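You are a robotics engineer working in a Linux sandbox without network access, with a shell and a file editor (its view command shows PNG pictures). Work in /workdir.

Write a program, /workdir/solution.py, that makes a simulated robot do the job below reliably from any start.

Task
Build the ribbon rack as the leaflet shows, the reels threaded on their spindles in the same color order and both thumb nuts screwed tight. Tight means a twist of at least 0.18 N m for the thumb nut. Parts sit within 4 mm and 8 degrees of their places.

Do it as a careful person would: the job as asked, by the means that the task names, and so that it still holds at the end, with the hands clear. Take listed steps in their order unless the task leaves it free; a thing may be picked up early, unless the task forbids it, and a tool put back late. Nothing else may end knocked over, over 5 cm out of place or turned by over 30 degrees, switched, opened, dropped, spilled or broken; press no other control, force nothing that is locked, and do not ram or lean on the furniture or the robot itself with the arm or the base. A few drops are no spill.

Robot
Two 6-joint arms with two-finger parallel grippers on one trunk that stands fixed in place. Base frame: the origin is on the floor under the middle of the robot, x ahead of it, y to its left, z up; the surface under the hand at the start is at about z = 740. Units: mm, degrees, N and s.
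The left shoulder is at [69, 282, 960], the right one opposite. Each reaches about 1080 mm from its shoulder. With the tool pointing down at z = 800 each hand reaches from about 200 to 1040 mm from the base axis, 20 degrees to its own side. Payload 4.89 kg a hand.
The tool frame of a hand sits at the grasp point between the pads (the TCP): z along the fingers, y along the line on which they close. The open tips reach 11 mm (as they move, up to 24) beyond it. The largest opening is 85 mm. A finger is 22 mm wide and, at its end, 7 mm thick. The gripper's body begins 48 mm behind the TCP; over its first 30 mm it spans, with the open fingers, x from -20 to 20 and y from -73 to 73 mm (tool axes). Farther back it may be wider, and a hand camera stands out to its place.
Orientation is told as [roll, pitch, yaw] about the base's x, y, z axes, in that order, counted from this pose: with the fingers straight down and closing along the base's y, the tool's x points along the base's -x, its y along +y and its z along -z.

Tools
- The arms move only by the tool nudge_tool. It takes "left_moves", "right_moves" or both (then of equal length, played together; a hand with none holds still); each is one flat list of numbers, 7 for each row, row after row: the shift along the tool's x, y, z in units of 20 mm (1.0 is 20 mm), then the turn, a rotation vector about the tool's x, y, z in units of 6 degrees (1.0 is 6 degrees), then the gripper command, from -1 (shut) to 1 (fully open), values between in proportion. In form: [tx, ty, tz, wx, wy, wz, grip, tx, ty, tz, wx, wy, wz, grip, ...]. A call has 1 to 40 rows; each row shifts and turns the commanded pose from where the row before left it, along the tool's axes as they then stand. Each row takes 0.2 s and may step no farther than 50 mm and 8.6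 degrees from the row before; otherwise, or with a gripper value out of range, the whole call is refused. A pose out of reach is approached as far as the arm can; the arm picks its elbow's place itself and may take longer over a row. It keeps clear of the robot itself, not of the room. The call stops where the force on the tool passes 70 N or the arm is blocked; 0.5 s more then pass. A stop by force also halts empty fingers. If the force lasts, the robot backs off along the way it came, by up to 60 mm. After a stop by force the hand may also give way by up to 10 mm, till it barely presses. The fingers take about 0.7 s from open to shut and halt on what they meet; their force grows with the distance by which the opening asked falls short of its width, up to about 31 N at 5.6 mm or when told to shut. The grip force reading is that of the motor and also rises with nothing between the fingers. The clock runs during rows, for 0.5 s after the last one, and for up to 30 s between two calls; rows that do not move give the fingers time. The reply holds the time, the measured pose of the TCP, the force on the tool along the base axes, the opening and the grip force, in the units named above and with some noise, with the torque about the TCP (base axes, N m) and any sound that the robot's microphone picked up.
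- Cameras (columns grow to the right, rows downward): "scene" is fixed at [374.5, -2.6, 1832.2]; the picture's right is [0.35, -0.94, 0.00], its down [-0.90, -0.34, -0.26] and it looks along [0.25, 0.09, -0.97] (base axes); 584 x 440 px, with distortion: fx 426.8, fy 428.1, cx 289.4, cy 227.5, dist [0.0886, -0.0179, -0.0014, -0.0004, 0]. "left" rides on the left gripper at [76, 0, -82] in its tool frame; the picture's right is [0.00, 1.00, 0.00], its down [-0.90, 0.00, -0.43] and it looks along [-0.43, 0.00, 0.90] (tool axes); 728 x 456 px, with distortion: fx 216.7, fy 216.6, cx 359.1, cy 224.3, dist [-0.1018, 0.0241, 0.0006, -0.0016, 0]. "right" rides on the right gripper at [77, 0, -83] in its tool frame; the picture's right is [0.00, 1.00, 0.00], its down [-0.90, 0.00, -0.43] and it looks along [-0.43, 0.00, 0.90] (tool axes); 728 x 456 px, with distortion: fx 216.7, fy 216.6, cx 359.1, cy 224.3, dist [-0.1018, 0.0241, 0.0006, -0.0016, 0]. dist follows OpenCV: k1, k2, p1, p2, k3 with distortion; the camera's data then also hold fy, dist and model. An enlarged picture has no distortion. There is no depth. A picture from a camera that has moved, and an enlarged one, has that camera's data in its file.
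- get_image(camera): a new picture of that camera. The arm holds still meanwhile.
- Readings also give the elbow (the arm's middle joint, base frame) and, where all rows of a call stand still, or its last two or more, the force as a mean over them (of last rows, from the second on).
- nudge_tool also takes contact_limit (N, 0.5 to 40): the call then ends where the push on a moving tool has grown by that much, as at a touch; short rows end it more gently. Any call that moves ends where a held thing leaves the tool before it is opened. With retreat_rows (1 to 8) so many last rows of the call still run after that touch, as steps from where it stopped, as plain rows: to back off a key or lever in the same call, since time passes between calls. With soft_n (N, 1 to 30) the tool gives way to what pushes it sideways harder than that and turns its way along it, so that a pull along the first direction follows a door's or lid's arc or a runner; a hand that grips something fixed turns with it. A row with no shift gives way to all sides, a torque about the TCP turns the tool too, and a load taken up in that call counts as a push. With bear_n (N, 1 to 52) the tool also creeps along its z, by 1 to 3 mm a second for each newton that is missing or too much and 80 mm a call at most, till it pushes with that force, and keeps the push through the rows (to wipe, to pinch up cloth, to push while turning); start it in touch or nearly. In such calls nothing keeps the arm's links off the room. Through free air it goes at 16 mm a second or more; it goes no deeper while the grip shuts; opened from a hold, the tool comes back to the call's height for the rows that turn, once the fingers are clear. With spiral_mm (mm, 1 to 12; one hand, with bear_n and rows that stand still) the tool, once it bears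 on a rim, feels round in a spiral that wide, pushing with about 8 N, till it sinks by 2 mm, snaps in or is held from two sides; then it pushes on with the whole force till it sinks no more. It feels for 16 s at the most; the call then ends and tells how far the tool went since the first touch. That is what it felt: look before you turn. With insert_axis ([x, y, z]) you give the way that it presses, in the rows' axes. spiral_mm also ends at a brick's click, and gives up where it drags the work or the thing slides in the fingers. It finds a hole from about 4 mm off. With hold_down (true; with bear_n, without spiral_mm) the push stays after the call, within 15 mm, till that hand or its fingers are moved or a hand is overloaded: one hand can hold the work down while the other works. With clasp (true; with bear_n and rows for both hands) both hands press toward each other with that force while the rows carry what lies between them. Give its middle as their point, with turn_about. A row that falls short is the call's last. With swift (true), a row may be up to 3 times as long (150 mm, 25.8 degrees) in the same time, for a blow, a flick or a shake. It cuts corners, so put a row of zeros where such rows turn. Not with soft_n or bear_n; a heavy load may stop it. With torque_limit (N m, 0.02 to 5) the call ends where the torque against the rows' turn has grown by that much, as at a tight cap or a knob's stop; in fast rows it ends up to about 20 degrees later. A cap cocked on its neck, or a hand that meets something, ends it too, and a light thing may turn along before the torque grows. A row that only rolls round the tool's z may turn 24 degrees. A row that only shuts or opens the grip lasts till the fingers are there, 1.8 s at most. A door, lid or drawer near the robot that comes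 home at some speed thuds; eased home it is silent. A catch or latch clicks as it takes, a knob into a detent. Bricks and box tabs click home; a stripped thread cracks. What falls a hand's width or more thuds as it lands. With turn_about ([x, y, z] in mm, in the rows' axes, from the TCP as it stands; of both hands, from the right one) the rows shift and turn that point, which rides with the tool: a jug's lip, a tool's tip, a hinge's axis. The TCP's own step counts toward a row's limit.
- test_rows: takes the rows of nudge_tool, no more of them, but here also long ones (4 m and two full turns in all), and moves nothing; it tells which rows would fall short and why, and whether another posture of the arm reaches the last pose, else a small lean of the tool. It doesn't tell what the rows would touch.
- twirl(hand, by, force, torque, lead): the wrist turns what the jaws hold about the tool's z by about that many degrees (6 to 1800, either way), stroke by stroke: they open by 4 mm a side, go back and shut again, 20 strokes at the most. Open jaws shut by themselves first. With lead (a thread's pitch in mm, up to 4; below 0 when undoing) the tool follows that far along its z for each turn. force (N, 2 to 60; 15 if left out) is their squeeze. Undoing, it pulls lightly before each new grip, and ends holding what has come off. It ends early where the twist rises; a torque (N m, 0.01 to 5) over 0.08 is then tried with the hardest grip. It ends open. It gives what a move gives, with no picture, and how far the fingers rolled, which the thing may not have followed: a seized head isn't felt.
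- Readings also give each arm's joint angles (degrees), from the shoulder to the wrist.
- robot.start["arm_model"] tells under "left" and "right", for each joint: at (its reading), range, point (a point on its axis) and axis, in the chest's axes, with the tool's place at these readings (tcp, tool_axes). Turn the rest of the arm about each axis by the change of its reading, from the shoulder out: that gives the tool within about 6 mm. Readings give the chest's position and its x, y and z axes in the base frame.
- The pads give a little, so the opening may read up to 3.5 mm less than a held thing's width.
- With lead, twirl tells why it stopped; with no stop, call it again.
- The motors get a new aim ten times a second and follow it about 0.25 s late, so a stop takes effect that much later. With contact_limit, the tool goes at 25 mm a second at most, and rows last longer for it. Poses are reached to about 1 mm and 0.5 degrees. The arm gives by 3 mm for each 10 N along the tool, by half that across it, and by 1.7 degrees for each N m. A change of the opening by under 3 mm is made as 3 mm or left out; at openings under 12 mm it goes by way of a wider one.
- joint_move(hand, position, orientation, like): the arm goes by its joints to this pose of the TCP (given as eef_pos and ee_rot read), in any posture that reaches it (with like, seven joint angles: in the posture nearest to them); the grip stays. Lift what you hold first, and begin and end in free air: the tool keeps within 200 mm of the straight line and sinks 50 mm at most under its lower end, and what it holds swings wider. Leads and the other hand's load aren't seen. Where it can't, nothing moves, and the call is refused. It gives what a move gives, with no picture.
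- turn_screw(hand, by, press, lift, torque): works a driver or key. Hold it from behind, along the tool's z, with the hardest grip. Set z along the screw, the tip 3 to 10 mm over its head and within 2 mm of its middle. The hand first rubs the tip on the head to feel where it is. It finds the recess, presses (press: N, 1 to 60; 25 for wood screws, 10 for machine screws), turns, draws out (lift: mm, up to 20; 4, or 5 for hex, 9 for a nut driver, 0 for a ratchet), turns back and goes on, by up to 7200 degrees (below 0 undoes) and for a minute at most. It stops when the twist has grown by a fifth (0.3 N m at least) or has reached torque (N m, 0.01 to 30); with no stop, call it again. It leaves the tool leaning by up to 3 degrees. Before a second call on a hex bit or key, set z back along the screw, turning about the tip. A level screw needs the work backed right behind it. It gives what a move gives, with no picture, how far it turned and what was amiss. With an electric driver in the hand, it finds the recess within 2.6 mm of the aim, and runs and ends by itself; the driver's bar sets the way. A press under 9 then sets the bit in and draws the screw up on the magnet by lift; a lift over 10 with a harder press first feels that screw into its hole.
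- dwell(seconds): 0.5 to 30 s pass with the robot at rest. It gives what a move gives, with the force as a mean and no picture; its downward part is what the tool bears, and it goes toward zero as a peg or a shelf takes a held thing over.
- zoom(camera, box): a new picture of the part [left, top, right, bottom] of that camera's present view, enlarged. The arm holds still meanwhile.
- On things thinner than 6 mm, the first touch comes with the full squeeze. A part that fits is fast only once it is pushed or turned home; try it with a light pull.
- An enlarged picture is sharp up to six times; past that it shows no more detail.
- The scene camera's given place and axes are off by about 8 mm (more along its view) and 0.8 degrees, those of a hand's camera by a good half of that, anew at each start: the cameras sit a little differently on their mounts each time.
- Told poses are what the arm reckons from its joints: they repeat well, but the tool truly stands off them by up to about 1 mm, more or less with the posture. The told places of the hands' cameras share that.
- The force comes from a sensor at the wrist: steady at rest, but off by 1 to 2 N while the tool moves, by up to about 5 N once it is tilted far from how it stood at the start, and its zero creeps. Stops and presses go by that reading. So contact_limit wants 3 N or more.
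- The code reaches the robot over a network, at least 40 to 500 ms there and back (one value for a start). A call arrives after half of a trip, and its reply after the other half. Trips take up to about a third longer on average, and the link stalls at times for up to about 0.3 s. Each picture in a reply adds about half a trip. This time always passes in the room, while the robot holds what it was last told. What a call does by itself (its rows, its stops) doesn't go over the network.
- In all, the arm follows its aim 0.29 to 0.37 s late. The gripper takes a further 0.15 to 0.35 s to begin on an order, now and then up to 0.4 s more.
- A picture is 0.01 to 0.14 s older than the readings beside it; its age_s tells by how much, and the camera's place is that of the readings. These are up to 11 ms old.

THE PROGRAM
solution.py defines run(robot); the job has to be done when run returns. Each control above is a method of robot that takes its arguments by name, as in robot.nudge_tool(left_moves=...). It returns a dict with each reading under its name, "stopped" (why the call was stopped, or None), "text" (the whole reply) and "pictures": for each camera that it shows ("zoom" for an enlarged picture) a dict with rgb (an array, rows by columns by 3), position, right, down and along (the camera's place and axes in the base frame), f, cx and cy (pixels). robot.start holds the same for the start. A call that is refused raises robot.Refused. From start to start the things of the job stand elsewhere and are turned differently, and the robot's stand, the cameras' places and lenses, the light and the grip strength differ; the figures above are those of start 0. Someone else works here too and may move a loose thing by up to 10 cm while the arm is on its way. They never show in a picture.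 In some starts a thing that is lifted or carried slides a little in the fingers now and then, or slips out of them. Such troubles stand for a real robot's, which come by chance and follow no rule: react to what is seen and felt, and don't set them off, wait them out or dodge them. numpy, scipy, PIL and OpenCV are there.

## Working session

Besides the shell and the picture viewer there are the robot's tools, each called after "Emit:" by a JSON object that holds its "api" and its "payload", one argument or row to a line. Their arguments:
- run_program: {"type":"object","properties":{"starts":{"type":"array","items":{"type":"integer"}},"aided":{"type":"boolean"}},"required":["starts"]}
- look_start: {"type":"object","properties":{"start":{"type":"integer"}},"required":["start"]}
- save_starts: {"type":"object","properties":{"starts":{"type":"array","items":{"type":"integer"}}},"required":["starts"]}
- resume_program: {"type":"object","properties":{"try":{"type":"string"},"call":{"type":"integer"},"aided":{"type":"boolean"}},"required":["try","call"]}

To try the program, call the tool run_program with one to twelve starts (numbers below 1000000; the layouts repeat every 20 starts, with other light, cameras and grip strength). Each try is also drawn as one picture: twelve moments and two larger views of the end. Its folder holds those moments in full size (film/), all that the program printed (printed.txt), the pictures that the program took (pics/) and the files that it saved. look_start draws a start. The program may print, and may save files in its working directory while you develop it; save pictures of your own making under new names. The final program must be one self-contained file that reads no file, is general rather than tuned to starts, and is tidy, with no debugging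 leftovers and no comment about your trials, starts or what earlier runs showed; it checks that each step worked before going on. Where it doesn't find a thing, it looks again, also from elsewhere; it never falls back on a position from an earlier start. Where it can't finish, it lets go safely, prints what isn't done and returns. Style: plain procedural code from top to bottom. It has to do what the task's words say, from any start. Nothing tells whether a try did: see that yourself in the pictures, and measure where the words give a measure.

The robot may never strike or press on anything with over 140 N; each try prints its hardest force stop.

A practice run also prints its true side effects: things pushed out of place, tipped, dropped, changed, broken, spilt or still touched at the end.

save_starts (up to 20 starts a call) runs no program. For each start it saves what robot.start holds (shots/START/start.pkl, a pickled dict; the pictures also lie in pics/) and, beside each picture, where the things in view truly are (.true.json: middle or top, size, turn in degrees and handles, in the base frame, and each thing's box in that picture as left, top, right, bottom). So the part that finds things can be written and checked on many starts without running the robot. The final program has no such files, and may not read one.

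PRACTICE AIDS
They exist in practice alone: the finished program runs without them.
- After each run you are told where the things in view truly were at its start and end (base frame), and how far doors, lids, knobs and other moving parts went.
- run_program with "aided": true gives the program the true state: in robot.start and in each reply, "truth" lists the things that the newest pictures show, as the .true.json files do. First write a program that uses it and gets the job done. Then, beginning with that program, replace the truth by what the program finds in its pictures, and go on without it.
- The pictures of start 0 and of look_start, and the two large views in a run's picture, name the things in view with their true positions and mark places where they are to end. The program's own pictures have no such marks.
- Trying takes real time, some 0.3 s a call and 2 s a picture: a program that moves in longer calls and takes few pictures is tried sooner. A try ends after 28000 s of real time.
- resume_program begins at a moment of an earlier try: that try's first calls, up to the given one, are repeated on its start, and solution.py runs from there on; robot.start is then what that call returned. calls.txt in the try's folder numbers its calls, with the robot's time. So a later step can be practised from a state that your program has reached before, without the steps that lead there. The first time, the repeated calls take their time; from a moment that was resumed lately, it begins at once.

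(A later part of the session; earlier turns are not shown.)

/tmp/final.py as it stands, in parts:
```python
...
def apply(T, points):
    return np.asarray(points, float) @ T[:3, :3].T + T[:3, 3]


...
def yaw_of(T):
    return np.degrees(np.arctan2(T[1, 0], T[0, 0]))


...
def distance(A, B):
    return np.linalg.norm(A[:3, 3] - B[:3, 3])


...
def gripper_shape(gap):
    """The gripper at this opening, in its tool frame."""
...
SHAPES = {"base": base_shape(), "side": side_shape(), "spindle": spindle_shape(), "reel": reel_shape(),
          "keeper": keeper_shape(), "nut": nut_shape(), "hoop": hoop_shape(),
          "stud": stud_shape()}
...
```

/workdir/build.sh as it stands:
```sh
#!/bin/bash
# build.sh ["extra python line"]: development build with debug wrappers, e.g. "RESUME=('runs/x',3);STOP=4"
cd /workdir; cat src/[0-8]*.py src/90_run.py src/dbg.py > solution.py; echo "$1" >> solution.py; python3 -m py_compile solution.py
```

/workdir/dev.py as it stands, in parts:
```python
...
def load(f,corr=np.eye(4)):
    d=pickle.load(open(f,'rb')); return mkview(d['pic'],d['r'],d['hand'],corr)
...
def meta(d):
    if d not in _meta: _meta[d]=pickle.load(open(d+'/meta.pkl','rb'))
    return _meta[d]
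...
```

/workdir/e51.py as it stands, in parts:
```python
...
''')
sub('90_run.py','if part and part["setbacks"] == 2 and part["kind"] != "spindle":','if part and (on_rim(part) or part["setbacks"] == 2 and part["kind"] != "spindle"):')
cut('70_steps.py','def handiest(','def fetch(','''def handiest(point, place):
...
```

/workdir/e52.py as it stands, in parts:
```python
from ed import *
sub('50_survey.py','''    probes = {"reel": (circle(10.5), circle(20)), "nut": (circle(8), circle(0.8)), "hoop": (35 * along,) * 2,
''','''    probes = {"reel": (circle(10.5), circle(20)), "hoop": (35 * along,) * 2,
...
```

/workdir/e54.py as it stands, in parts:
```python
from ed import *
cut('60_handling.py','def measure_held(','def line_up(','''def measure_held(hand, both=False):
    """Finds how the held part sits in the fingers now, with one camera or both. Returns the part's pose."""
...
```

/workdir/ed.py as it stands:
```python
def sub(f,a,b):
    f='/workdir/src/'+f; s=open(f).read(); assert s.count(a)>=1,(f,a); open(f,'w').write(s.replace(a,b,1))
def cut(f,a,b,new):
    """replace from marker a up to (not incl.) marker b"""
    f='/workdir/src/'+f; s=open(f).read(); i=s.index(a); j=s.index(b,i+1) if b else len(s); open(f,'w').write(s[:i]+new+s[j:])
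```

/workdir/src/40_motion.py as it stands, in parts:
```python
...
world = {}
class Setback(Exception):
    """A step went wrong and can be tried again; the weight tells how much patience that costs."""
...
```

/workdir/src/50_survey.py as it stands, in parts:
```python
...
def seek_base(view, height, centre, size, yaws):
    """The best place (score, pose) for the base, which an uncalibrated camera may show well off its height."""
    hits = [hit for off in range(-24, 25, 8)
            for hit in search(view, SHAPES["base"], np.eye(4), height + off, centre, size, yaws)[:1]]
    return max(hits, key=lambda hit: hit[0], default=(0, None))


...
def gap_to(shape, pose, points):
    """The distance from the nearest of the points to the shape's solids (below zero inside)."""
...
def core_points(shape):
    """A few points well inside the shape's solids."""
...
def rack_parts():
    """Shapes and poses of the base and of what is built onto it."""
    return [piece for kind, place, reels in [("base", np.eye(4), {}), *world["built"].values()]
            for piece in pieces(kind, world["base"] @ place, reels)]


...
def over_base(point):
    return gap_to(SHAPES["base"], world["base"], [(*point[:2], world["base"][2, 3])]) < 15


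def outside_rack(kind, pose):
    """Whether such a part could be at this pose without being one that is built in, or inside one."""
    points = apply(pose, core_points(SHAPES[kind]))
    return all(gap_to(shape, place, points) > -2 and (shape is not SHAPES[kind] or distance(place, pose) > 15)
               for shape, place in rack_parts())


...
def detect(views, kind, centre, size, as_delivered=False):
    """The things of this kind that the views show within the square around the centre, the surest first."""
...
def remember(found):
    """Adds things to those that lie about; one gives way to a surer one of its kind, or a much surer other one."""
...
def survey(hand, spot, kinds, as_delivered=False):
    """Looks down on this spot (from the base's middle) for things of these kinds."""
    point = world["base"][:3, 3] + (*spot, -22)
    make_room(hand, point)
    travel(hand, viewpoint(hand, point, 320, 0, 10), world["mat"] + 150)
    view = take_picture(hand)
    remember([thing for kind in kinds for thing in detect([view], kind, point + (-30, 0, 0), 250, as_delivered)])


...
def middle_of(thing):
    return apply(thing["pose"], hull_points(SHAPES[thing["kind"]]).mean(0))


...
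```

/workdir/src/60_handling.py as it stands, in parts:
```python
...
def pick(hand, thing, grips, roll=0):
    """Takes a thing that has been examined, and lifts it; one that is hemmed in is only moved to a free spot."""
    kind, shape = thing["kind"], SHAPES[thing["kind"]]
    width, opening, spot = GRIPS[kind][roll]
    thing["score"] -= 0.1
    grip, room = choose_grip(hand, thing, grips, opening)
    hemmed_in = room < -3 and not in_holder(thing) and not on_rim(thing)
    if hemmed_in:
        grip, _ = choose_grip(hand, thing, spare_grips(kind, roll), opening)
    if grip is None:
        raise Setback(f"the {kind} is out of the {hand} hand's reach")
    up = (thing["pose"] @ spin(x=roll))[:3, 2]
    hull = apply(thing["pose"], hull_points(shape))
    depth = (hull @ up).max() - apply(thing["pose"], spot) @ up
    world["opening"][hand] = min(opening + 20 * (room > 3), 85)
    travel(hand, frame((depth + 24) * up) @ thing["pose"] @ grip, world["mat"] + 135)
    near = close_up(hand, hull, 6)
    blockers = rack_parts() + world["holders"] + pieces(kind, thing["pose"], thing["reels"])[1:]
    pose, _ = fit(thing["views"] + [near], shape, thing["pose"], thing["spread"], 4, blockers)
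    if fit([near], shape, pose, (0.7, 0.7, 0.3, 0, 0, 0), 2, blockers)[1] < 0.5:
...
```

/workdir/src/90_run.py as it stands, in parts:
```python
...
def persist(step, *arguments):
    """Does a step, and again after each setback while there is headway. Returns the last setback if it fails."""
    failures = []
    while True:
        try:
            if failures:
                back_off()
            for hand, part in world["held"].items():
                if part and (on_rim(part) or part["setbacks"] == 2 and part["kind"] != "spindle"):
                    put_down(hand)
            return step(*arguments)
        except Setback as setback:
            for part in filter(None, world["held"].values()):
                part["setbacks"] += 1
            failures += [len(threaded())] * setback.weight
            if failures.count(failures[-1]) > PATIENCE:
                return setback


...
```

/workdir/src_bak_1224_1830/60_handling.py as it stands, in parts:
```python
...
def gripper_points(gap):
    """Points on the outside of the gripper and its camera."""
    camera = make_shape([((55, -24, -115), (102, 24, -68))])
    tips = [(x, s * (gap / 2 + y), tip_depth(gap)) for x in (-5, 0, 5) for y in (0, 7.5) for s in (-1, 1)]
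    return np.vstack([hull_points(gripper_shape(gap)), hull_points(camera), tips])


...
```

```bash
cd /workdir; cat > t_spot.py <<'EOF'
from dev import *
import sys,time
from multiprocessing import Pool
def job(d):
    cv2.setNumThreads(1)
    m=meta(d); views=[]
    for x in m:
        if x[0]=='view' and x[1]==0:
            v=dict(x[2]); v['image']=cv2.GaussianBlur(cv2.imread(f"{d}/pics/000_{v['hand']}.png")[:,:,::-1].astype(np.float32),(0,0),0.7); v['blockers']=[(gripper_shape(85),v['tool'])]; views.append(v)
    w=pickle.load(open(d+'/ck1.pkl','rb')) if glob.glob(d+'/ck1.pkl') else pickle.load(open(d+'/world.pkl','rb'))
    t0=time.time()
    r=[seek_base(v,770,v['tool'][:2,3]+(80,0),400,np.arange(-20,21,2)) for v in views]
    return d[-12:],[(round(float(s),2),None if p is None else ((p-w['base'])[:3,3].round(),round(yaw_of(p)))) for s,p in r],round(time.time()-t0,1)
if __name__=='__main__':
    with Pool(2) as p:
        for r in p.imap(job,sorted(glob.glob('runs/04[67]*'))): print(r,flush=True)
EOF
timeout 560 python3 t_spot.py
```

```text
('046_start280', [(0.58, (array([-0., -2., -1.]), 0)), (0.6, (array([ 4., -7., -1.]), 0))], 13.5)
('046_start281', [(0.75, (array([ 2., -5.,  8.]), 0)), (0.78, (array([-3., -6.,  0.]), -2))], 13.0)
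('046_start282', [(0.78, (array([-6., -4., -8.]), 0)), (0.84, (array([ 5., -4.,  0.]), 0))], 13.0)
('046_start285', [(0.86, (array([-5., -5., -0.]), 0)), (0.33, (array([-2., -0.,  8.]), 0))], 12.8)
('046_start287', [(0.66, (array([-0., -1., -0.]), 0)), (0.46, (array([-5.,  4., -8.]), 0))], 12.6)
('046_start290', [(0.84, (array([-2., -2.,  1.]), 0)), (0.64, (array([-7., -7.,  9.]), 0))], 12.4)
('046_start291', [(0.64, (array([-2.,  1., -7.]), 0)), (0.57, (array([-4., -7.,  9.]), 0))], 13.0)
('046_start292', [(0.86, (array([2., 5., 1.]), 0)), (0.79, (array([0., 2., 9.]), 0))], 12.5)
('046_start294', [(0.74, (array([ 0., -4.,  0.]), 0)), (0.5, (array([-5.,  1., 16.]), 0))], 12.3)
('046_start296', [(0.86, (array([-3., -4.,  8.]), 0)), (0.92, (array([-1.,  1.,  0.]), 0))], 11.9)
('046_start297', [(0.9, (array([-4., -6.,  0.]), 0)), (0.92, (array([-1.,  6., -8.]), 0))], 12.5)
('046_start298', [(0.92, (array([1., 0., 0.]), 0)), (0.92, (array([4., 1., 0.]), 0))], 11.8)
('047_start302', [(0.43, (array([ 1.,  8., -0.]), 0)), (0.75, (array([ 3., -2., -0.]), 0))], 12.8)
('047_start303', [(0.44, (array([-4.,  1., -0.]), 0)), (0.61, (array([-6., -5.,  8.]), 0))], 12.0)
('047_start305', [(0.68, (array([5., 3., 8.]), 0)), (0.48, (array([ 2., -4., -8.]), 0))], 12.1)
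('047_start307', [(0.7, (array([  6.,   0., -16.]), 0)), (0.83, (array([  6.,  -3., -16.]), 0))], 12.1)
('047_start311', [(0.61, (array([-4., -3., -0.]), 0)), (0.61, (array([-9., -7., -0.]), 0))], 13.8)
('047_start314', [(0.75, (array([-1.,  5.,  0.]), 0)), (0.45, (array([ 1., -1.,  0.]), 0))], 12.5)
('047_start316', [(0.9, (array([-0., -2.,  8.]), 0)), (0.38, (array([ -6., -19.,   8.]), 0))], 13.0)
('047_start319', [(0.88, (array([-0.,  5.,  1.]), 0)), (0.51, (array([-3., -0.,  1.]), 0))], 13.1)
('047_start322', [(0.77, (array([-5., -2.,  8.]), 0)), (0.9, (array([-4.,  6., -0.]), 0))], 11.9)
('047_start328', [(0.62, (array([ 3., -5., -8.]), 0)), (0.33, (array([-0., -4., -0.]), 0))], 12.3)
('047_start330', [(0.83, (array([-6., -5.,  0.]), 0)), (0.51, (array([2., 1., 0.]), 0))], 12.0)
('047_start333', [(0.75, (array([-4.,  0.,  8.]), 0)), (0.85, (array([ 4., -1.,  0.]), 0))], 11.6)
```

```bash
cd /workdir; for s in 302 319; do echo "#### $s"; grep "prepare \[" runs/047_start$s/log.txt | grep -o "'nut[^']*'" | tr '\n' ' '; echo; awk '/=== step 8/{f=1} /=== step 9/{f=0} f' runs/047_start$s/log.txt | grep -v LAG | cut -c1-260 | head -42; done
```

```text
#### 302

[468 1092s] === step 8 fit_nut ('left',)
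[470 1096s] survey right (-90, -400) ['nut@529,-264,761 t90 0.54']
[472 1103s] survey right (-90, -200) ['nut@524,-258,756 t34 0.57']
[477 1121s] survey left (-90, 0) ['nut@524,-258,756 t34 0.57']
[479 1133s] survey left (-90, 200) ['nut@524,-258,756 t34 0.57']
[481 1144s] survey left (-90, 400) ['nut@524,-258,756 t34 0.57']
[483 1151s] survey right (-200, -400) ['nut@515,-264,753 t90 0.62']
[485 1158s] survey right (-200, -200) ['nut@515,-264,753 t90 0.62']
[488 1172s] survey left (-200, 0) ['nut@515,-264,753 t90 0.62', 'nut@587,204,753 t90 0.59', 'nut@717,-24,839 t51 0.54']
[490 1184s] survey left (-200, 200) ['nut@515,-264,753 t90 0.62', 'nut@587,204,753 t90 0.59', 'nut@717,-24,839 t51 0.54', 'nut@675,21,841 t90 0.50']
[492 1195s] survey left (-200, 400) ['nut@515,-264,753 t90 0.62', 'nut@587,204,753 t90 0.59', 'nut@717,-24,839 t51 0.54', 'nut@586,169,761 t90 0.53', 'nut@675,21,841 t90 0.50']
[494 1203s] survey right (110, -400) ['nut@515,-264,753 t90 0.62', 'nut@587,204,753 t90 0.59', 'nut@717,-24,839 t51 0.54', 'nut@973,-179,761 t90 0.54', 'nut@586,169,761 t90 0.53', 'nut@675,21,841 t90 0.50']
[496 1210s] survey right (110, -200) ['nut@515,-264,753 t90 0.62', 'nut@743,-20,786 t105 0.62', 'nut@587,204,753 t90 0.59', 'nut@946,-239,772 t96 0.58', 'nut@990,-244,761 t90 0.57', 'nut@755,4,840 t42 0.55', 'nut@717,-24,839 t51 0.54', 'nut@973,-179,761 t90 0.
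[499 1227s] survey left (110, 0) ['nut@515,-264,753 t90 0.62', 'nut@743,-20,786 t105 0.62', 'nut@587,204,753 t90 0.59', 'nut@946,-239,772 t96 0.58', 'nut@990,-244,761 t90 0.57', 'nut@998,-201,761 t90 0.56', 'nut@755,4,840 t42 0.55', 'nut@717,-24,839 t51 0.54',
[501 1239s] survey left (110, 200) ['nut@515,-264,753 t90 0.62', 'nut@743,-20,786 t105 0.62', 'nut@587,204,753 t90 0.59', 'nut@946,-239,772 t96 0.58', 'nut@990,-244,761 t90 0.57', 'nut@998,-201,761 t90 0.56', 'nut@755,4,840 t42 0.55', 'nut@717,-24,839 t51 0.54
[503 1250s] survey left (110, 400) ['nut@972,366,761 t30 0.73', 'nut@515,-264,753 t90 0.62', 'nut@743,-20,786 t105 0.62', 'nut@587,204,753 t90 0.59', 'nut@946,-239,772 t96 0.58', 'nut@990,-244,761 t90 0.57', 'nut@998,-201,761 t90 0.56', 'nut@755,4,840 t42 0.55
[508 1260s] examine left nut@972,366,761 t30 0.73 -> None
[513 1272s] examine left nut@964,366,780 t8 0.62 -> None
[515 1280s] survey left (0, 520) ['nut@964,366,778 t15 0.68', 'nut@515,-264,753 t90 0.62', 'nut@743,-20,786 t105 0.62', 'nut@587,204,753 t90 0.59', 'nut@946,-239,772 t96 0.58', 'nut@990,-244,761 t90 0.57', 'nut@998,-201,761 t90 0.56', 'nut@755,4,840 t42 0.55',
[520 1290s] examine left nut@755,4,840 t42 0.55 -> None
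[526 1311s] examine right nut@746,-87,846 t42 0.54 -> None
[532 1334s] examine left nut@757,72,831 t47 0.68 -> None
[537 1348s] examine left nut@964,366,778 t15 0.68 -> None
[542 1360s] examine left nut@964,366,780 t10 0.68 -> None
[546 1370s] examine right nut@515,-264,753 t90 0.62 -> ('nut@515,-258,753 t90 0.86', 0.96)
[546 1370s] choose_grip 30 [ -0.    16.84   5.48 -50.54  50.54  79.33] room 8
[550 1379s]   call nudge_tool right {'contact_limit': 6} [509.2, -257.7, 769.2] F [0.9, 0.4, -0.5] M [0.0, 0.06, -0.01] gap 35.3 | 
[552 1383s] pick right nut@515,-258,753 t90 0.76 [ 514.82 -257.89  752.79   68.69  -70.1   -70.16] gap 25.2 share 0.88
[554 1394s]   call nudge_tool right {'contact_limit': 5} [600.1, -236.6, 776.2] F [0.5, -0.6, 2.1] M [0.01, 0.15, -0.08] gap 25.2 | stopped in row 31 (right hand): touch; the commanded pose now lies on the row's line, as far along as the tool got
[556 1398s] put_down right
[556 1398s] lay_flat right
[560 1404s] examine right nut@588,-237,764 t25 1.00 -> ('nut@594,-236,762 t0 0.96', 1.0)
[560 1404s] choose_grip 24 [-0.    0.   15.09  0.   -0.    0.  ] room 8
[564 1411s]   call nudge_tool right {'contact_limit': 6} [593.9, -236.5, 777.7] F [0.7, -0.3, 0.8] M [0.06, 0.09, -0.01] gap 35.3 | 
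[566 1415s] pick right nut@594,-236,762 t0 0.86 [ 593.74 -236.37  762.28    0.01   -0.01    0.  ] gap 25.2 share 0.87
[568 1420s] find_base [730.82 -47.54 769.87   0.     0.    -1.47] 0.98
[572 1425s] sight_part stud [ 0.53  0.65  0.   -0.09  0.    0.  ] 0.97
[575 1430s] measure_held right nut [ -0.33   0.23 -15.54   0.29  -0.03  -0.02] 0.96
[575 1430s] line_up right err [ 0.49 -0.4   1.19] [-0.04  0.06 -0.15]
[576 1432s]   call nudge_tool right {'contact_limit': 3} [747.2, 21.2, 872.2] F [-0.5, -0.5, 0.7] M [0.08, 0.08, 0.01] gap 25.2 | stopped in row 8 (right hand): touch; the commanded pose now lies on the row's line, as far along as the tool got
[576 1432s] lower high 3.79
[577 1441s]   call nudge_tool right {'bear_n': 4, 'spiral_mm': 2.5, 'insert_axis': [-0.001745328365898186, 0.005235955856592641, 0.9999847691815924]} [746.3, 18.8, 868.6] F [1.0, 0.3, 1.0] M [0.05, 0.19, -0.01] gap 25.2 | the right tool went since the first to
#### 319

[476 1052s] === step 8 fit_nut ('left',)
[478 1055s] survey right (-90, -400) ['nut@371,-191,753 t44 0.55']
[481 1065s] survey right (-90, -200) ['nut@374,-192,739 t180 0.57', 'nut@579,-24,833 t90 0.50']
[484 1081s] survey left (-90, 0) ['nut@373,-192,756 t45 0.68', 'nut@431,198,760 t90 0.62', 'nut@612,-44,841 t90 0.58', 'nut@579,-24,833 t90 0.50']
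[486 1093s] survey left (-90, 200) ['nut@373,-192,756 t45 0.68', 'nut@431,198,760 t90 0.62', 'nut@625,-106,845 t40 0.58', 'nut@612,-44,841 t90 0.58', 'nut@551,-109,846 t40 0.54', 'nut@579,-24,833 t90 0.50']
[488 1104s] survey left (-90, 400) ['nut@373,-192,756 t45 0.68', 'nut@431,198,760 t90 0.62', 'nut@625,-106,845 t40 0.58', 'nut@612,-44,841 t90 0.58', 'nut@551,-109,846 t40 0.54', 'nut@579,-24,833 t90 0.50']
[490 1110s] survey right (-200, -400) ['nut@373,-192,756 t45 0.68', 'nut@431,198,760 t90 0.62', 'nut@625,-106,845 t40 0.58', 'nut@612,-44,841 t90 0.58', 'nut@551,-109,846 t40 0.54', 'nut@579,-24,833 t90 0.50']
[492 1117s] survey right (-200, -200) ['nut@369,-196,760 t90 0.70', 'nut@431,198,760 t90 0.62', 'nut@625,-106,845 t40 0.58', 'nut@612,-44,841 t90 0.58', 'nut@551,-109,846 t40 0.54', 'nut@579,-24,833 t90 0.50']
[495 1131s] survey left (-200, 0) ['nut@369,-196,760 t90 0.70', 'nut@431,198,760 t90 0.62', 'nut@625,-106,845 t40 0.58', 'nut@612,-44,841 t90 0.58', 'nut@537,-45,833 t40 0.56', 'nut@551,-109,846 t40 0.54', 'nut@595,-74,783 t90 0.54', 'nut@524,-33,841 t90 0.53'
[497 1142s] survey left (-200, 200) ['nut@369,-196,760 t90 0.70', 'nut@431,198,760 t90 0.62', 'nut@549,-107,846 t40 0.59', 'nut@625,-106,845 t40 0.58', 'nut@612,-44,841 t90 0.58', 'nut@537,-45,833 t40 0.56', 'nut@595,-74,783 t90 0.54', 'nut@524,-33,841 t90 0.5
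[499 1153s] survey left (-200, 400) ['nut@369,-196,760 t90 0.70', 'nut@431,198,760 t90 0.62', 'nut@549,-107,846 t40 0.59', 'nut@625,-106,845 t40 0.58', 'nut@612,-44,841 t90 0.58', 'nut@537,-45,833 t40 0.56', 'nut@595,-74,783 t90 0.54', 'nut@524,-33,841 t90 0.5
[501 1160s] survey right (110, -400) ['nut@369,-196,760 t90 0.70', 'nut@431,198,760 t90 0.62', 'nut@549,-107,846 t40 0.59', 'nut@625,-106,845 t40 0.58', 'nut@612,-44,841 t90 0.58', 'nut@537,-45,833 t40 0.56', 'nut@595,-74,783 t90 0.54', 'nut@836,-506,758 t32 0
[503 1166s] survey right (110, -200) ['nut@369,-196,760 t90 0.70', 'nut@431,198,760 t90 0.62', 'nut@549,-107,846 t40 0.59', 'nut@625,-106,845 t40 0.58', 'nut@612,-44,841 t90 0.58', 'nut@537,-45,833 t40 0.56', 'nut@595,-74,783 t90 0.54', 'nut@836,-506,758 t32 0
[506 1182s] survey left (110, 0) ['nut@647,-44,843 t96 0.71', 'nut@369,-196,760 t90 0.70', 'nut@863,-69,757 t97 0.66', 'nut@431,198,760 t90 0.62', 'nut@549,-107,846 t40 0.59', 'nut@625,-106,845 t40 0.58', 'nut@612,-44,841 t90 0.58', 'nut@645,-43,779 t96 0.56',
[508 1193s] survey left (110, 200) ['nut@824,45,752 t90 0.71', 'nut@647,-44,843 t96 0.71', 'nut@369,-196,760 t90 0.70', 'nut@863,-69,757 t97 0.66', 'nut@431,198,760 t90 0.62', 'nut@549,-107,846 t40 0.59', 'nut@625,-106,845 t40 0.58', 'nut@612,-44,841 t90 0.58'
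[510 1203s] survey left (110, 400) ['nut@824,45,752 t90 0.71', 'nut@647,-44,843 t96 0.71', 'nut@831,85,751 t104 0.71', 'nut@369,-196,760 t90 0.70', 'nut@863,-69,757 t97 0.66', 'nut@819,368,762 t24 0.64', 'nut@431,198,760 t90 0.62', 'nut@549,-107,846 t40 0.59',
[515 1213s] examine left nut@819,368,762 t24 0.64 -> None
[524 1228s] examine left nut@816,366,782 t3 0.71 -> None
[529 1237s] examine left nut@815,366,782 t2 0.71 -> None
[531 1246s] survey left (0, 520) ['nut@816,366,783 t1 0.71', 'nut@824,45,752 t90 0.71', 'nut@647,-44,843 t96 0.71', 'nut@831,85,751 t104 0.71', 'nut@369,-196,760 t90 0.70', 'nut@863,-69,757 t97 0.66', 'nut@431,198,760 t90 0.62', 'nut@549,-107,846 t40 0.59', 'n
[536 1257s] examine left nut@824,45,752 t90 0.71 -> None
[541 1272s] examine right nut@647,-44,843 t96 0.71 -> ('nut@643,-42,783 t90 0.78', 0.8)
[541 1272s] choose_grip 30 [  3.5   16.47   5.48 -43.92  54.23  68.94] room -10.6
[543 1282s] SETBACK the right hand did not get there: it presses on something
[554 1303s] examine left nut@831,85,751 t104 0.71 -> None
[559 1318s] examine right nut@369,-196,760 t90 0.70 -> ('nut@373,-192,757 t48 0.76', 0.92)
[559 1318s] choose_grip 30 [ -0.    16.84   5.48 -50.54  50.54  79.33] room 8
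[563 1329s]   call nudge_tool right {'contact_limit': 6} [380.2, -191.9, 773.9] F [0.8, 0.4, 1.1] M [-0.07, 0.02, 0.01] gap 35.2 | 
[565 1333s] pick right nut@373,-192,757 t48 0.66 [ 372.95 -192.13  756.8    37.85  -37.92  -84.19] gap 25.2 share 0.96
[567 1343s]   call nudge_tool right {'contact_limit': 5} [453.9, -235.8, 777.1] F [0.3, 1.0, 3.7] M [-0.12, -0.11, 0.04] gap 25.2 | stopped in row 30 (right hand): touch; the commanded pose now lies on the row's line, as far along as the tool got
[569 1346s] put_down right
[569 1346s] lay_flat right
[573 1352s] examine right nut@440,-236,763 t25 1.00 -> ('nut@447,-235,762 t0 0.96', 1.0)
[573 1352s] choose_grip 24 [-0.    0.   15.09  0.   -0.    0.  ] room 8
[577 1359s]   call nudge_tool right {'contact_limit': 6} [447.4, -234.9, 776.7] F [0.5, -0.2, 0.3] M [0.01, 0.03, 0.0] gap 35.2 | 
[579 1362s] pick right nut@447,-235,762 t0 0.86 [ 446.74 -235.34  761.79   -0.01   -0.01    0.  ] gap 25.2 share 0.9
[581 1367s] find_base [583.73 -45.75 770.33   0.     0.     1.75] 0.98
[585 1371s] sight_part stud [ 0.29  0.22 -0.01 -0.06  0.    0.  ] 0.97
[588 1375s] measure_held right nut [ -0.57   1.18 -14.28   0.     0.21   0.04] 0.98
[588 1375s] line_up right err [-0.21  0.56  0.5 ] [ 0.02 -0.21 -0.31]
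[589 1378s]   call nudge_tool right {'contact_limit': 3} [596.3, 23.9, 867.5] F [0.9, -0.2, 1.0] M [0.06, 0.07, 0.03] gap 25.2 | stopped in row 10 (right hand): touch; the commanded pose now lies on the row's line, as far along as the tool got
[589 1378s] lower high -0.1
```

```bash
cd /workdir; for d in runs/03[5-9]* runs/04*; do [ -f $d/log.txt ] && grep -A3 -H "room -[2-9]\|room -[1-9][0-9]" $d/log.txt | grep -v LAG | cut -c1-230 | sed 's/runs\///;s/\/log.txt//'; done | head -90
```

```text
036_start207:[481 966s] choose_grip 28 [-39.    18.55  -7.7  -90.    -0.     0.  ] room -3.2
036_start207-[481 966s] choose_grip 210 [ -0.    18.55  -7.7  -90.    -0.     0.  ] room -1.8
036_start207-[485 980s]   call nudge_tool left {'contact_limit': 6} [712.8, 71.9, 789.1] F [0.6, 1.6, 1.3] M [-0.18, 0.1, 0.0] gap 24.8 | stopped in row 5 (left hand): touch; the commanded pose now lies on the row's l
036_start207-[485 980s] SETBACK the fingers met something on the way to the keeper
--
036_start207:[492 990s] choose_grip 28 [-39.    18.55  -7.7  -90.    -0.     0.  ] room -3.5
036_start207-[492 990s] choose_grip 210 [ 16.    18.55  -7.7  -90.    -0.     0.  ] room -1.5
036_start207-[496 1005s]   call nudge_tool left {'contact_limit': 6} [728.3, 75.0, 786.2] F [1.1, 1.3, -0.1] M [-0.12, 0.17, 0.02] gap 25.6 | stopped in row 5 (left hand): touch; the commanded pose now lies on the row
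036_start207-[496 1005s] SETBACK the fingers met something on the way to the keeper
--
036_start207:[503 1015s] choose_grip 28 [-39.    18.55  -7.7  -90.    -0.     0.  ] room -3.6
036_start207-[503 1015s] choose_grip 210 [-16.    18.55  -7.7  -90.    -0.     0.  ] room -1.6
036_start207-[507 1029s]   call nudge_tool left {'contact_limit': 6} [697.6, 69.7, 794.2] F [2.1, 3.4, -0.8] M [-0.18, 0.23, 0.05] gap 25.6 | stopped in row 4 (left hand): touch; the commanded pose now lies on the row
036_start207-[507 1029s] SETBACK the fingers met something on the way to the keeper
--
036_start207:[514 1040s] choose_grip 28 [-39.    18.55  -7.7  -90.    -0.     0.  ] room -3.6
036_start207-[514 1040s] choose_grip 210 [  48.     16.88  -16.61 -111.28   -0.      0.  ] room -0.2
036_start207-[518 1054s]   call nudge_tool left {'contact_limit': 6} [757.0, 89.8, 790.6] F [0.9, 1.1, 0.3] M [-0.12, 0.09, -0.04] gap 26.4 | stopped in row 5 (left hand): touch; the commanded pose now lies on the row
036_start207-[518 1054s] SETBACK the fingers met something on the way to the keeper
--
036_start207:[525 1065s] choose_grip 28 [-39.    18.55  -7.7  -90.    -0.     0.  ] room -3.6
036_start207-[525 1065s] choose_grip 210 [  32.     16.88  -16.61 -111.28   -0.      0.  ] room -0.2
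036_start207-[529 1079s]   call nudge_tool left {'contact_limit': 6} [740.8, 86.7, 790.9] F [1.2, 0.6, 0.6] M [-0.1, 0.1, -0.07] gap 26.4 | stopped in row 4 (left hand): touch; the commanded pose now lies on the row's
036_start207-[529 1079s] SETBACK the fingers met something on the way to the keeper
037_start207:[481 966s] choose_grip 28 [ 39.    18.55  -7.7  -90.    -0.     0.  ] room -3.3
037_start207-[481 966s] choose_grip 210 [ 16.    18.55  -7.7  -90.    -0.     0.  ] room -1.6
037_start207-[485 980s]   call nudge_tool left {'contact_limit': 6} [728.7, 75.4, 786.1] F [0.8, 1.4, 0.4] M [-0.12, 0.13, 0.02] gap 24.8 | stopped in row 6 (left hand): touch; the commanded pose now lies on the row's
037_start207-[485 980s] SETBACK the fingers met something on the way to the keeper
--
037_start207:[492 991s] choose_grip 28 [ 39.    18.55  -7.7  -90.    -0.     0.  ] room -3.8
037_start207-[492 991s] choose_grip 210 [  -0.     16.88  -16.61 -111.28   -0.      0.  ] room 3.2
037_start207-[496 1007s]   call nudge_tool left {'contact_limit': 6} [710.2, 80.5, 777.5] F [0.7, 0.9, -0.3] M [-0.11, 0.1, -0.02] gap 25.6 | 
037_start207-[500 1022s]   call nudge_tool left {'contact_limit': 5} [600.0, 334.1, 779.2] F [0.8, 0.7, -0.4] M [-0.1, 0.08, -0.05] gap 9.2 | stopped in row 30 (left hand): touch; the commanded pose now lies on the ro
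038_start205:[174 432s] choose_grip 2 [  0.    -0.    12.49   0.    -0.   180.  ] room -4.1
038_start205-[174 432s] choose_grip 150 [  19.09   -8.07   16.1    30.26   29.07 -171.62] room 6.9
038_start205-[178 446s]   call nudge_tool left {'contact_limit': 6} [626.8, 95.5, 778.9] F [0.0, 0.1, 0.0] M [-0.01, 0.0, 0.0] gap 30.1 | 
038_start205-[181 452s]   call nudge_tool left {} [626.8, 96.4, 868.3] F [0.4, -0.9, -0.2] M [0.13, 0.06, -0.07] gap 0.0 | stopped in row 4 (left hand): the held thing left the tool
--
038_start205:[628 1486s] choose_grip 336 [  0.    -0.   -25.59 -23.49 178.46  -0.  ] room -4
038_start205-[628 1486s] choose_grip 180 [   3.06    5.3   -30.71 -160.06   42.89   -5.53] room 2
038_start205-[632 1498s]   call nudge_tool right {'contact_limit': 6} [881.6, -80.2, 769.6] F [0.7, -0.3, 0.8] M [0.0, 0.06, 0.05] gap 34.7 | 
038_start205-[636 1514s]   call nudge_tool right {'contact_limit': 5} [603.8, -245.5, 779.1] F [0.9, 0.4, 1.3] M [-0.07, 0.1, 0.09] gap 20.0 | stopped in row 30 (right hand): touch; the commanded pose now lies on the 
038_start212:[1371 4273s] choose_grip 14 [-0.    0.   16.54  0.   -0.    0.  ] room -7.8
038_start212:[1371 4273s] choose_grip 210 [-0.    0.   16.54  0.   -0.    0.  ] room -7.8
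038_start212-[1373 4286s] SETBACK the keeper is no longer where it was
038_start212-[1376 4292s] landed left keeper False
038_start212-[1381 4297s] examine left keeper@698,136,843 t0 0.60 -> None
038_start213:[643 1542s] choose_grip 14 [ -3.42   0.    16.31 -12.56   0.   179.56] room -3.4
038_start213-[643 1542s] choose_grip 150 [ 15.    -5.1   18.74   0.   -18.82 179.01] room -1.9
038_start213-[647 1550s]   call nudge_tool left {'contact_limit': 6} [715.2, 115.5, 860.4] F [0.2, 0.4, 0.6] M [-0.04, 0.03, 0.02] gap 20.0 | stopped in row 5 (left hand): touch; the commanded pose now lies on the row
038_start213-[647 1550s] SETBACK the fingers met something on the way to the hoop
--
038_start213:[654 1558s] choose_grip 14 [-3.42  0.   16.31  0.   -8.    0.  ] room -4.4
038_start213-[654 1558s] choose_grip 150 [ 15.     5.1   18.74 -12.    -0.     0.  ] room -1.8
038_start213-[656 1565s] SETBACK the hoop is no longer where it was
038_start213-[658 1567s] landed hoop False
--
038_start213:[667 1589s] choose_grip 28 [  27.58   21.81    0.      8.61 -123.13 -123.13] room -9.6
038_start213:[667 1589s] choose_grip 150 [ 15.    25.37   9.99   0.    98.04 150.96] room -8.2
038_start213-[669 1598s] SETBACK the left hand did not get there: it presses on something
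--
038_start213:[698 1680s] choose_grip 28 [ 40.99  19.93   0.    24.24 114.04 114.04] room -2.9
038_start213-[702 1695s]   call nudge_tool left {'contact_limit': 6} [676.3, 104.5, 797.1] F [0.2, 0.6, 1.0] M [-0.08, 0.02, 0.02] gap 20.0 | stopped in row 4 (left hand): touch; the commanded pose now lies on the row
038_start213-[702 1695s] SETBACK the fingers met something on the way to the hoop
038_start213-[705 1700s] landed hoop False
038_start214:[634 1367s] choose_grip 24 [ -0.     0.    15.09  -0.    -0.   -45.  ] room -9.1
038_start214:[634 1367s] choose_grip 180 [ -9.96  -1.31  18.8    9.   -23.19 -26.97] room -3.3
038_start214-[640 1380s]   call nudge_tool left {'contact_limit': 6} [639.7, -76.2, 812.3] F [-0.8, 1.0, -2.0] M [-0.1, 0.18, -0.05] gap 34.8 | stopped in row 4 (left hand): touch; the commanded pose now lies on the r
046_start280:[429 831s] choose_grip 14 [-0.    0.   16.54  0.   -0.    0.  ] room -7.6
046_start280-[429 831s] choose_grip 210 [16.   -8.73 21.48 20.83 -0.    0.  ] room 8
046_start280-[433 844s]   call nudge_tool left {'contact_limit': 6} [748.3, 245.0, 797.9] F [0.8, 1.3, 0.0] M [-0.19, 0.13, -0.01] gap 24.8 | 
046_start280-[435 847s] SETBACK the fingers missed the keeper
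--
046_start280:[442 858s] choose_grip 14 [-0.    0.   16.54  0.   -0.    0.  ] room -7.7
046_start280-[442 858s] choose_grip 210 [16.   -8.73 21.48 20.83 -0.    0.  ] room 8
046_start280-[446 871s]   call nudge_tool left {'contact_limit': 6} [749.4, 245.7, 796.7] F [0.7, 0.8, 0.1] M [-0.11, 0.12, 0.0] gap 25.2 | 
046_start280-[448 875s] SETBACK the fingers missed the keeper
--
046_start280:[455 885s] choose_grip 14 [-0.    0.   16.54  0.   -0.    0.  ] room -7.1
046_start280-[455 885s] choose_grip 210 [16.   -8.73 21.48 20.83 -0.    0.  ] room 8
046_start280-[459 897s]   call nudge_tool left {'contact_limit': 6} [751.3, 245.4, 797.0] F [0.6, 0.4, 0.3] M [-0.07, 0.1, 0.0] gap 24.8 | 
046_start280-[461 901s] SETBACK the fingers missed the keeper
--
046_start280:[468 910s] choose_grip 14 [-0.    0.   16.54  0.   -0.    0.  ] room -7.2
046_start280-[468 910s] choose_grip 210 [32.   -4.44 19.41 10.42 -0.    0.  ] room 8
046_start280-[472 922s]   call nudge_tool left {'contact_limit': 6} [760.3, 259.2, 796.1] F [0.5, 1.1, 0.3] M [-0.15, 0.09, -0.03] gap 24.8 | 
046_start280-[476 936s]   call nudge_tool left {'contact_limit': 5} [695.7, 295.3, 783.8] F [0.9, 0.6, 1.2] M [-0.08, 0.12, 0.04] gap 16.6 | stopped in row 30 (left hand): touch; the commanded pose now lies on the row
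046_start292:[377 772s] choose_grip 14 [  0.    -0.    16.54   0.    -0.   180.  ] room -6.6
046_start292-[377 772s] choose_grip 210 [-56.39   0.    15.06 -31.26   0.   177.27] room 8
046_start292-[381 785s]   call nudge_tool left {'contact_limit': 6} [510.8, 145.7, 778.0] F [0.8, -0.7, -0.7] M [0.1, 0.09, 0.09] gap 24.8 | 
```

View /workdir/start0/pics/000_scene.png

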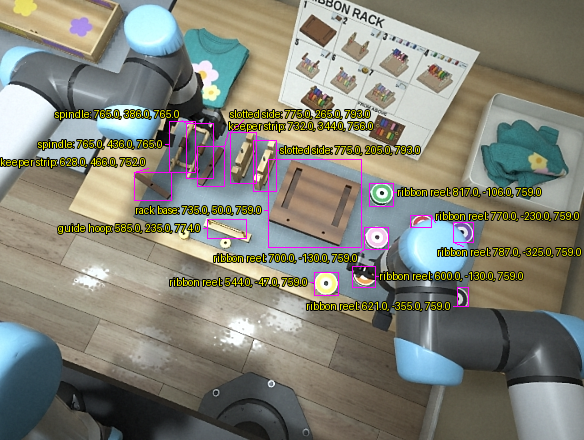

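```bash
cd /workdir; python3 - <<'EOF'
from ed import sub,cut
sub('50_survey.py','''    remember([thing for kind in kinds for thing in detect([view], kind, point + (-30, 0, 0), 250, as_delivered)])
''','''    found = [thing for kind in kinds for thing in detect([view], kind, point + (-30, 0, 0), 250, as_delivered)]
    # Only a setback can have left a loose part on the rack.
    remember([thing for thing in found if world["retrying"] or not on_rack(middle_of(thing))])
''')
sub('50_survey.py','''def outside_rack(kind, pose):''','''def on_rack(point):
    return over_base(point) and point[2] > world["base"][2, 3]


def outside_rack(kind, pose):''')
sub('90_run.py','''    while True:
        try:
            if failures:
''','''    while True:
        world["retrying"] = bool(failures)
        try:
            if failures:
''')
sub('60_handling.py','''    if grip is None:
        raise Setback(f"the {kind} is out of the {hand} hand's reach")
''','''    if grip is None or in_rack(apply(thing["pose"] @ grip, gripper_points(opening)), 5):
        world["tried"].append(middle_of(thing))
        raise Setback(f"the {kind} is out of the {hand} hand's reach")
''')
sub('50_survey.py','''def outside_rack(kind, pose):''','''def in_rack(points, depth):
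    """Whether any of the points lies that deep inside a part of the rack."""
    return any(gap_to(shape, place, points) < -depth for shape, place in rack_parts())


def outside_rack(kind, pose):''')
sub('50_survey.py','''    points = apply(pose, core_points(SHAPES[kind]))
    return all(gap_to(shape, place, points) > -2 and (shape is not SHAPES[kind] or distance(place, pose) > 15)
               for shape, place in rack_parts())
''','''    return not in_rack(apply(pose, core_points(SHAPES[kind])), 2) and all(
        distance(place, pose) > 15 for shape, place in rack_parts() if shape is SHAPES[kind])
''')
EOF
awk '/=== step 7/{f=1} /=== step 8/{f=0} f' runs/047_start322/log.txt | grep -v LAG | cut -c1-260 | head -26; grep "prepare\|^.*\] \['" runs/047_start322/log.txt | grep -o "'nut[^']*'" | tr '\n' ' '; echo; echo; awk '/^\[26[0-9] /{f=1} /^\[29[0-9] /{f=0} f' runs/047_start316/log.txt | grep -v LAG | cut -c1-260 | tail -16;  awk '/=== step 9/{f=1} f' runs/047_start316/log.txt | grep -v LAG | cut -c1-260 | head -50
```

```text
[425 860s] === step 7 fit_nut ('right',)
[430 872s] examine right nut@527,74,754 t0 0.61 -> ('nut@522,73,756 t31 0.82', 0.89)
[430 872s] choose_grip 24 [  0.    -0.    15.09   0.    -0.   105.  ] room 8
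[434 884s]   call nudge_tool right {'contact_limit': 6} [513.4, 66.5, 770.2] F [2.2, -2.3, -0.2] M [0.29, 0.26, 0.33] gap 34.7 | stopped in row 5 (right hand): touch; the commanded pose now lies on the row's line, as far along as the tool got
[434 884s] SETBACK the fingers met something on the way to the nut
[441 894s] examine right nut@522,73,756 t31 0.72 -> ('nut@521,73,755 t35 0.85', 0.9)
[441 894s] choose_grip 24 [  0.    -0.    15.09   0.    -0.   105.  ] room 2
[445 906s]   call nudge_tool right {'contact_limit': 6} [513.2, 66.5, 770.2] F [0.7, -2.6, 0.3] M [0.32, 0.1, 0.26] gap 34.7 | stopped in row 5 (right hand): touch; the commanded pose now lies on the row's line, as far along as the tool got
[445 906s] SETBACK the fingers met something on the way to the nut
[452 915s] examine right nut@521,73,755 t35 0.75 -> ('nut@521,73,754 t31 0.85', 0.91)
[452 915s] choose_grip 24 [-0.    0.   15.09  0.   -0.    0.  ] room 8
[456 928s]   call nudge_tool right {'contact_limit': 6} [514.4, 66.9, 772.5] F [2.0, -3.0, -0.2] M [0.35, 0.25, 0.33] gap 34.7 | 
[458 932s] SETBACK the fingers missed the nut
[465 944s] examine right nut@521,73,754 t31 0.75 -> ('nut@524,93,756 t16 0.89', 0.93)
[465 944s] choose_grip 24 [  0.    -0.    15.09   0.    -0.   120.  ] room 8
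[469 956s]   call nudge_tool right {'contact_limit': 6} [520.5, 93.4, 769.5] F [0.3, -0.5, 0.2] M [0.07, 0.04, 0.05] gap 34.7 | 
[471 959s] pick right nut@524,93,756 t16 0.79 [ 524.15   93.13  755.7    15.32  -11.84 -117.15] gap 25.6 share 1.0
[473 964s] find_base [734.86 -47.7  769.5    0.     0.    -0.46] 0.92
[477 969s] sight_part stud [-0.04  0.3  -0.03 -0.06  0.   -0.  ] 0.95
[480 974s] measure_held right nut [ -0.41   0.71 -14.92   0.14   0.06  -0.06] 0.93
[482 976s] measure_held right nut [ -0.62   1.25 -15.01   0.15  -0.07  -0.05] 0.95
[482 976s] line_up right err [-0.    0.43  0.23] [0.14 0.07 0.02]
[483 979s]   call nudge_tool right {'contact_limit': 3} [748.8, -116.8, 867.6] F [0.7, -0.3, -0.2] M [0.04, 0.06, -0.01] gap 25.6 | stopped in row 10 (right hand): touch; the commanded pose now lies on the row's line, as far along as the tool got
[483 979s] lower high 0.13
[484 983s]   call nudge_tool right {'bear_n': 3} [747.1, -114.4, 864.5] F [-2.0, -2.9, 0.7] M [0.04, 0.11, -0.32] gap 25.9 | 
[485 983s] measure_held right nut [ -3.25  -0.09 -11.6    0.17   1.13   0.06] 1.0


[261 583s]   call nudge_tool right {'contact_limit': 6} [474.3, -36.5, 887.0] F [3.1, 0.9, 1.3] M [-0.25, 0.2, 0.37] gap 56.4 | 
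[262 586s]   call nudge_tool right {'contact_limit': 7} [499.6, 8.7, 886.6] F [3.3, 0.7, 1.0] M [-0.22, 0.18, 0.41] gap 56.4 | 
[266 592s] measure_held left spindle [  0.09  -0.29 -11.75  -0.17   1.26   0.02] 0.92 TE [-0.8 -0.6  0.6] ora1.0
[273 608s] examine right reel/red@785,-284,765 t5 0.84 -> ('reel/red@785,-284,767 t10 1.00', 1.02, 'TE', '[-0.8  0.6 -0.3]', 0.03, 0.33)
[273 608s] choose_grip 96 [ 5.16  0.    3.27  0.   15.    0.  ] room 8
[277 618s]   call nudge_tool right {'contact_limit': 6} [792.5, -284.1, 778.1] F [-0.5, 0.3, 2.7] M [-0.12, -0.12, 0.0] gap 67.6 | stopped in row 6 (right hand): touch; the commanded pose now lies on the row's line, as far along as the tool got
[277 618s] SETBACK the fingers met something on the way to the reel
[279 622s] landed front spindle False
[283 628s] examine right reel/red@785,-284,767 t10 0.90 -> ('reel/red@785,-285,766 t10 1.00', 1.03, 'TE', '[-0.8  0.4 -0.5]', 0.05, 0.32)
[283 628s] choose_grip 96 [ 4.47  2.58  3.27 -3.93 14.65 29.83] room 8
[287 638s]   call nudge_tool right {'contact_limit': 6} [789.7, -282.3, 769.8] F [0.3, 0.3, 1.1] M [0.03, -0.03, 0.01] gap 67.2 | 
[289 643s] pick right reel/red@785,-285,766 t10 0.90 [ 785.16 -284.52  766.29   -0.4    10.21    0.  ] gap 56.8 share 0.96
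[510 1389s] === step 9 fit_hoop ()
[510 1389s] landed hoop False
[514 1396s] examine left hoop@482,183,790 t0 0.82 -> ('hoop@484,185,799 t0 0.92', 0.91, 'TE', '[-0.7  0.   1.1]')
[514 1396s] choose_grip 14 [  0.    -0.    16.55   0.    -0.   180.  ] room 8
[518 1408s]   call nudge_tool left {'contact_limit': 6} [485.1, 184.9, 815.4] F [0.3, 0.5, 0.1] M [-0.07, 0.03, 0.01] gap 19.6 | 
[520 1412s] pick left hoop@484,185,799 t0 0.82 [484.29 185.05 798.59   0.02   0.08  90.12] gap 6.0 share 1.0
[524 1420s] measure_held left hoop [  -0.04    0.4   -17.58    0.21    0.47 -179.9 ] 1.0 TE [-0.8  0.8 -0.5]
[527 1428s] find_base [633.88  -0.32 770.72   0.     0.     0.13] 0.94
[530 1435s] measure_held left hoop [  -0.1     0.15  -17.16    0.06   -0.2  -179.67] 1.0 TE [-0.2 -0.3 -0.4]
[530 1435s] line_up left err [0.51 0.11 0.42] [0.06 0.33 0.19]
[531 1441s]   call nudge_tool left {'contact_limit': 5.0} [561.7, -0.2, 819.2] F [1.0, 0.0, 2.0] M [-0.07, 0.0, 0.0] gap 6.0 | 
[531 1441s] lower high -0.68
[537 1453s] sight_part hoop [ 1.41 -3.75 -1.13 -1.54 -0.35  0.31] 0.93 TE [ 1.8  1.1 -0.9]
[539 1457s] find_base [633.85  -0.24 770.74   0.     0.     0.12] 0.81
[539 1457s] choose_grip 14 [  0.    -0.    16.55   0.    -0.   180.  ] room -0.7
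[543 1466s]   call nudge_tool left {'contact_limit': 6} [565.0, 0.2, 818.7] F [0.5, 1.0, 0.2] M [-0.13, 0.03, 0.01] gap 20.0 | 
[545 1470s] pick left hoop@565,1,802 t2 0.83 [565.13   0.94 801.59  -0.94  -1.49  90.44] gap 6.0 share 0.98
[545 1470s] SETBACK the hoop does not sit in its place
[547 1473s] landed hoop False
[551 1482s] measure_held left hoop [   0.85    0.35  -16.5     0.6    -6.16 -179.82] 1.0 TE [-0.9  0.3  0.1]
[554 1489s] find_base [634.04  -0.37 770.73   0.     0.     0.11] 0.98
[557 1496s] measure_held left hoop [   0.89    0.03  -16.17    0.45   -7.65 -179.44] 0.99 TE [-0.3  0.2  0.1]
[559 1499s] measure_held left hoop [   0.45    0.09  -16.1     0.52   -6.14 -179.51] 1.0 TE [-0.4 -0.3  0.9]
[559 1499s] line_up left err [-0.35  0.19  0.64] [ 0.15 -1.08  0.06]
[560 1505s]   call nudge_tool left {'contact_limit': 5.0} [560.5, 0.2, 818.6] F [1.0, 0.2, 1.1] M [-0.04, 0.08, 0.03] gap 6.0 | stopped in row 24 (left hand): touch; the commanded pose now lies on the row's line, as far along as the tool got
[560 1505s] lower high -0.16
[566 1518s] sight_part hoop [ 0.27  0.14 -0.46  0.83 -0.12 -0.02] 0.97 TE [-0.9 -0.2  0.8]
[567 1523s] real time 1502.2902336120605
```

```bash
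cd /workdir; ./build.sh "MAXSET=14;LIMIT=900"
```

```text
(no output)
```

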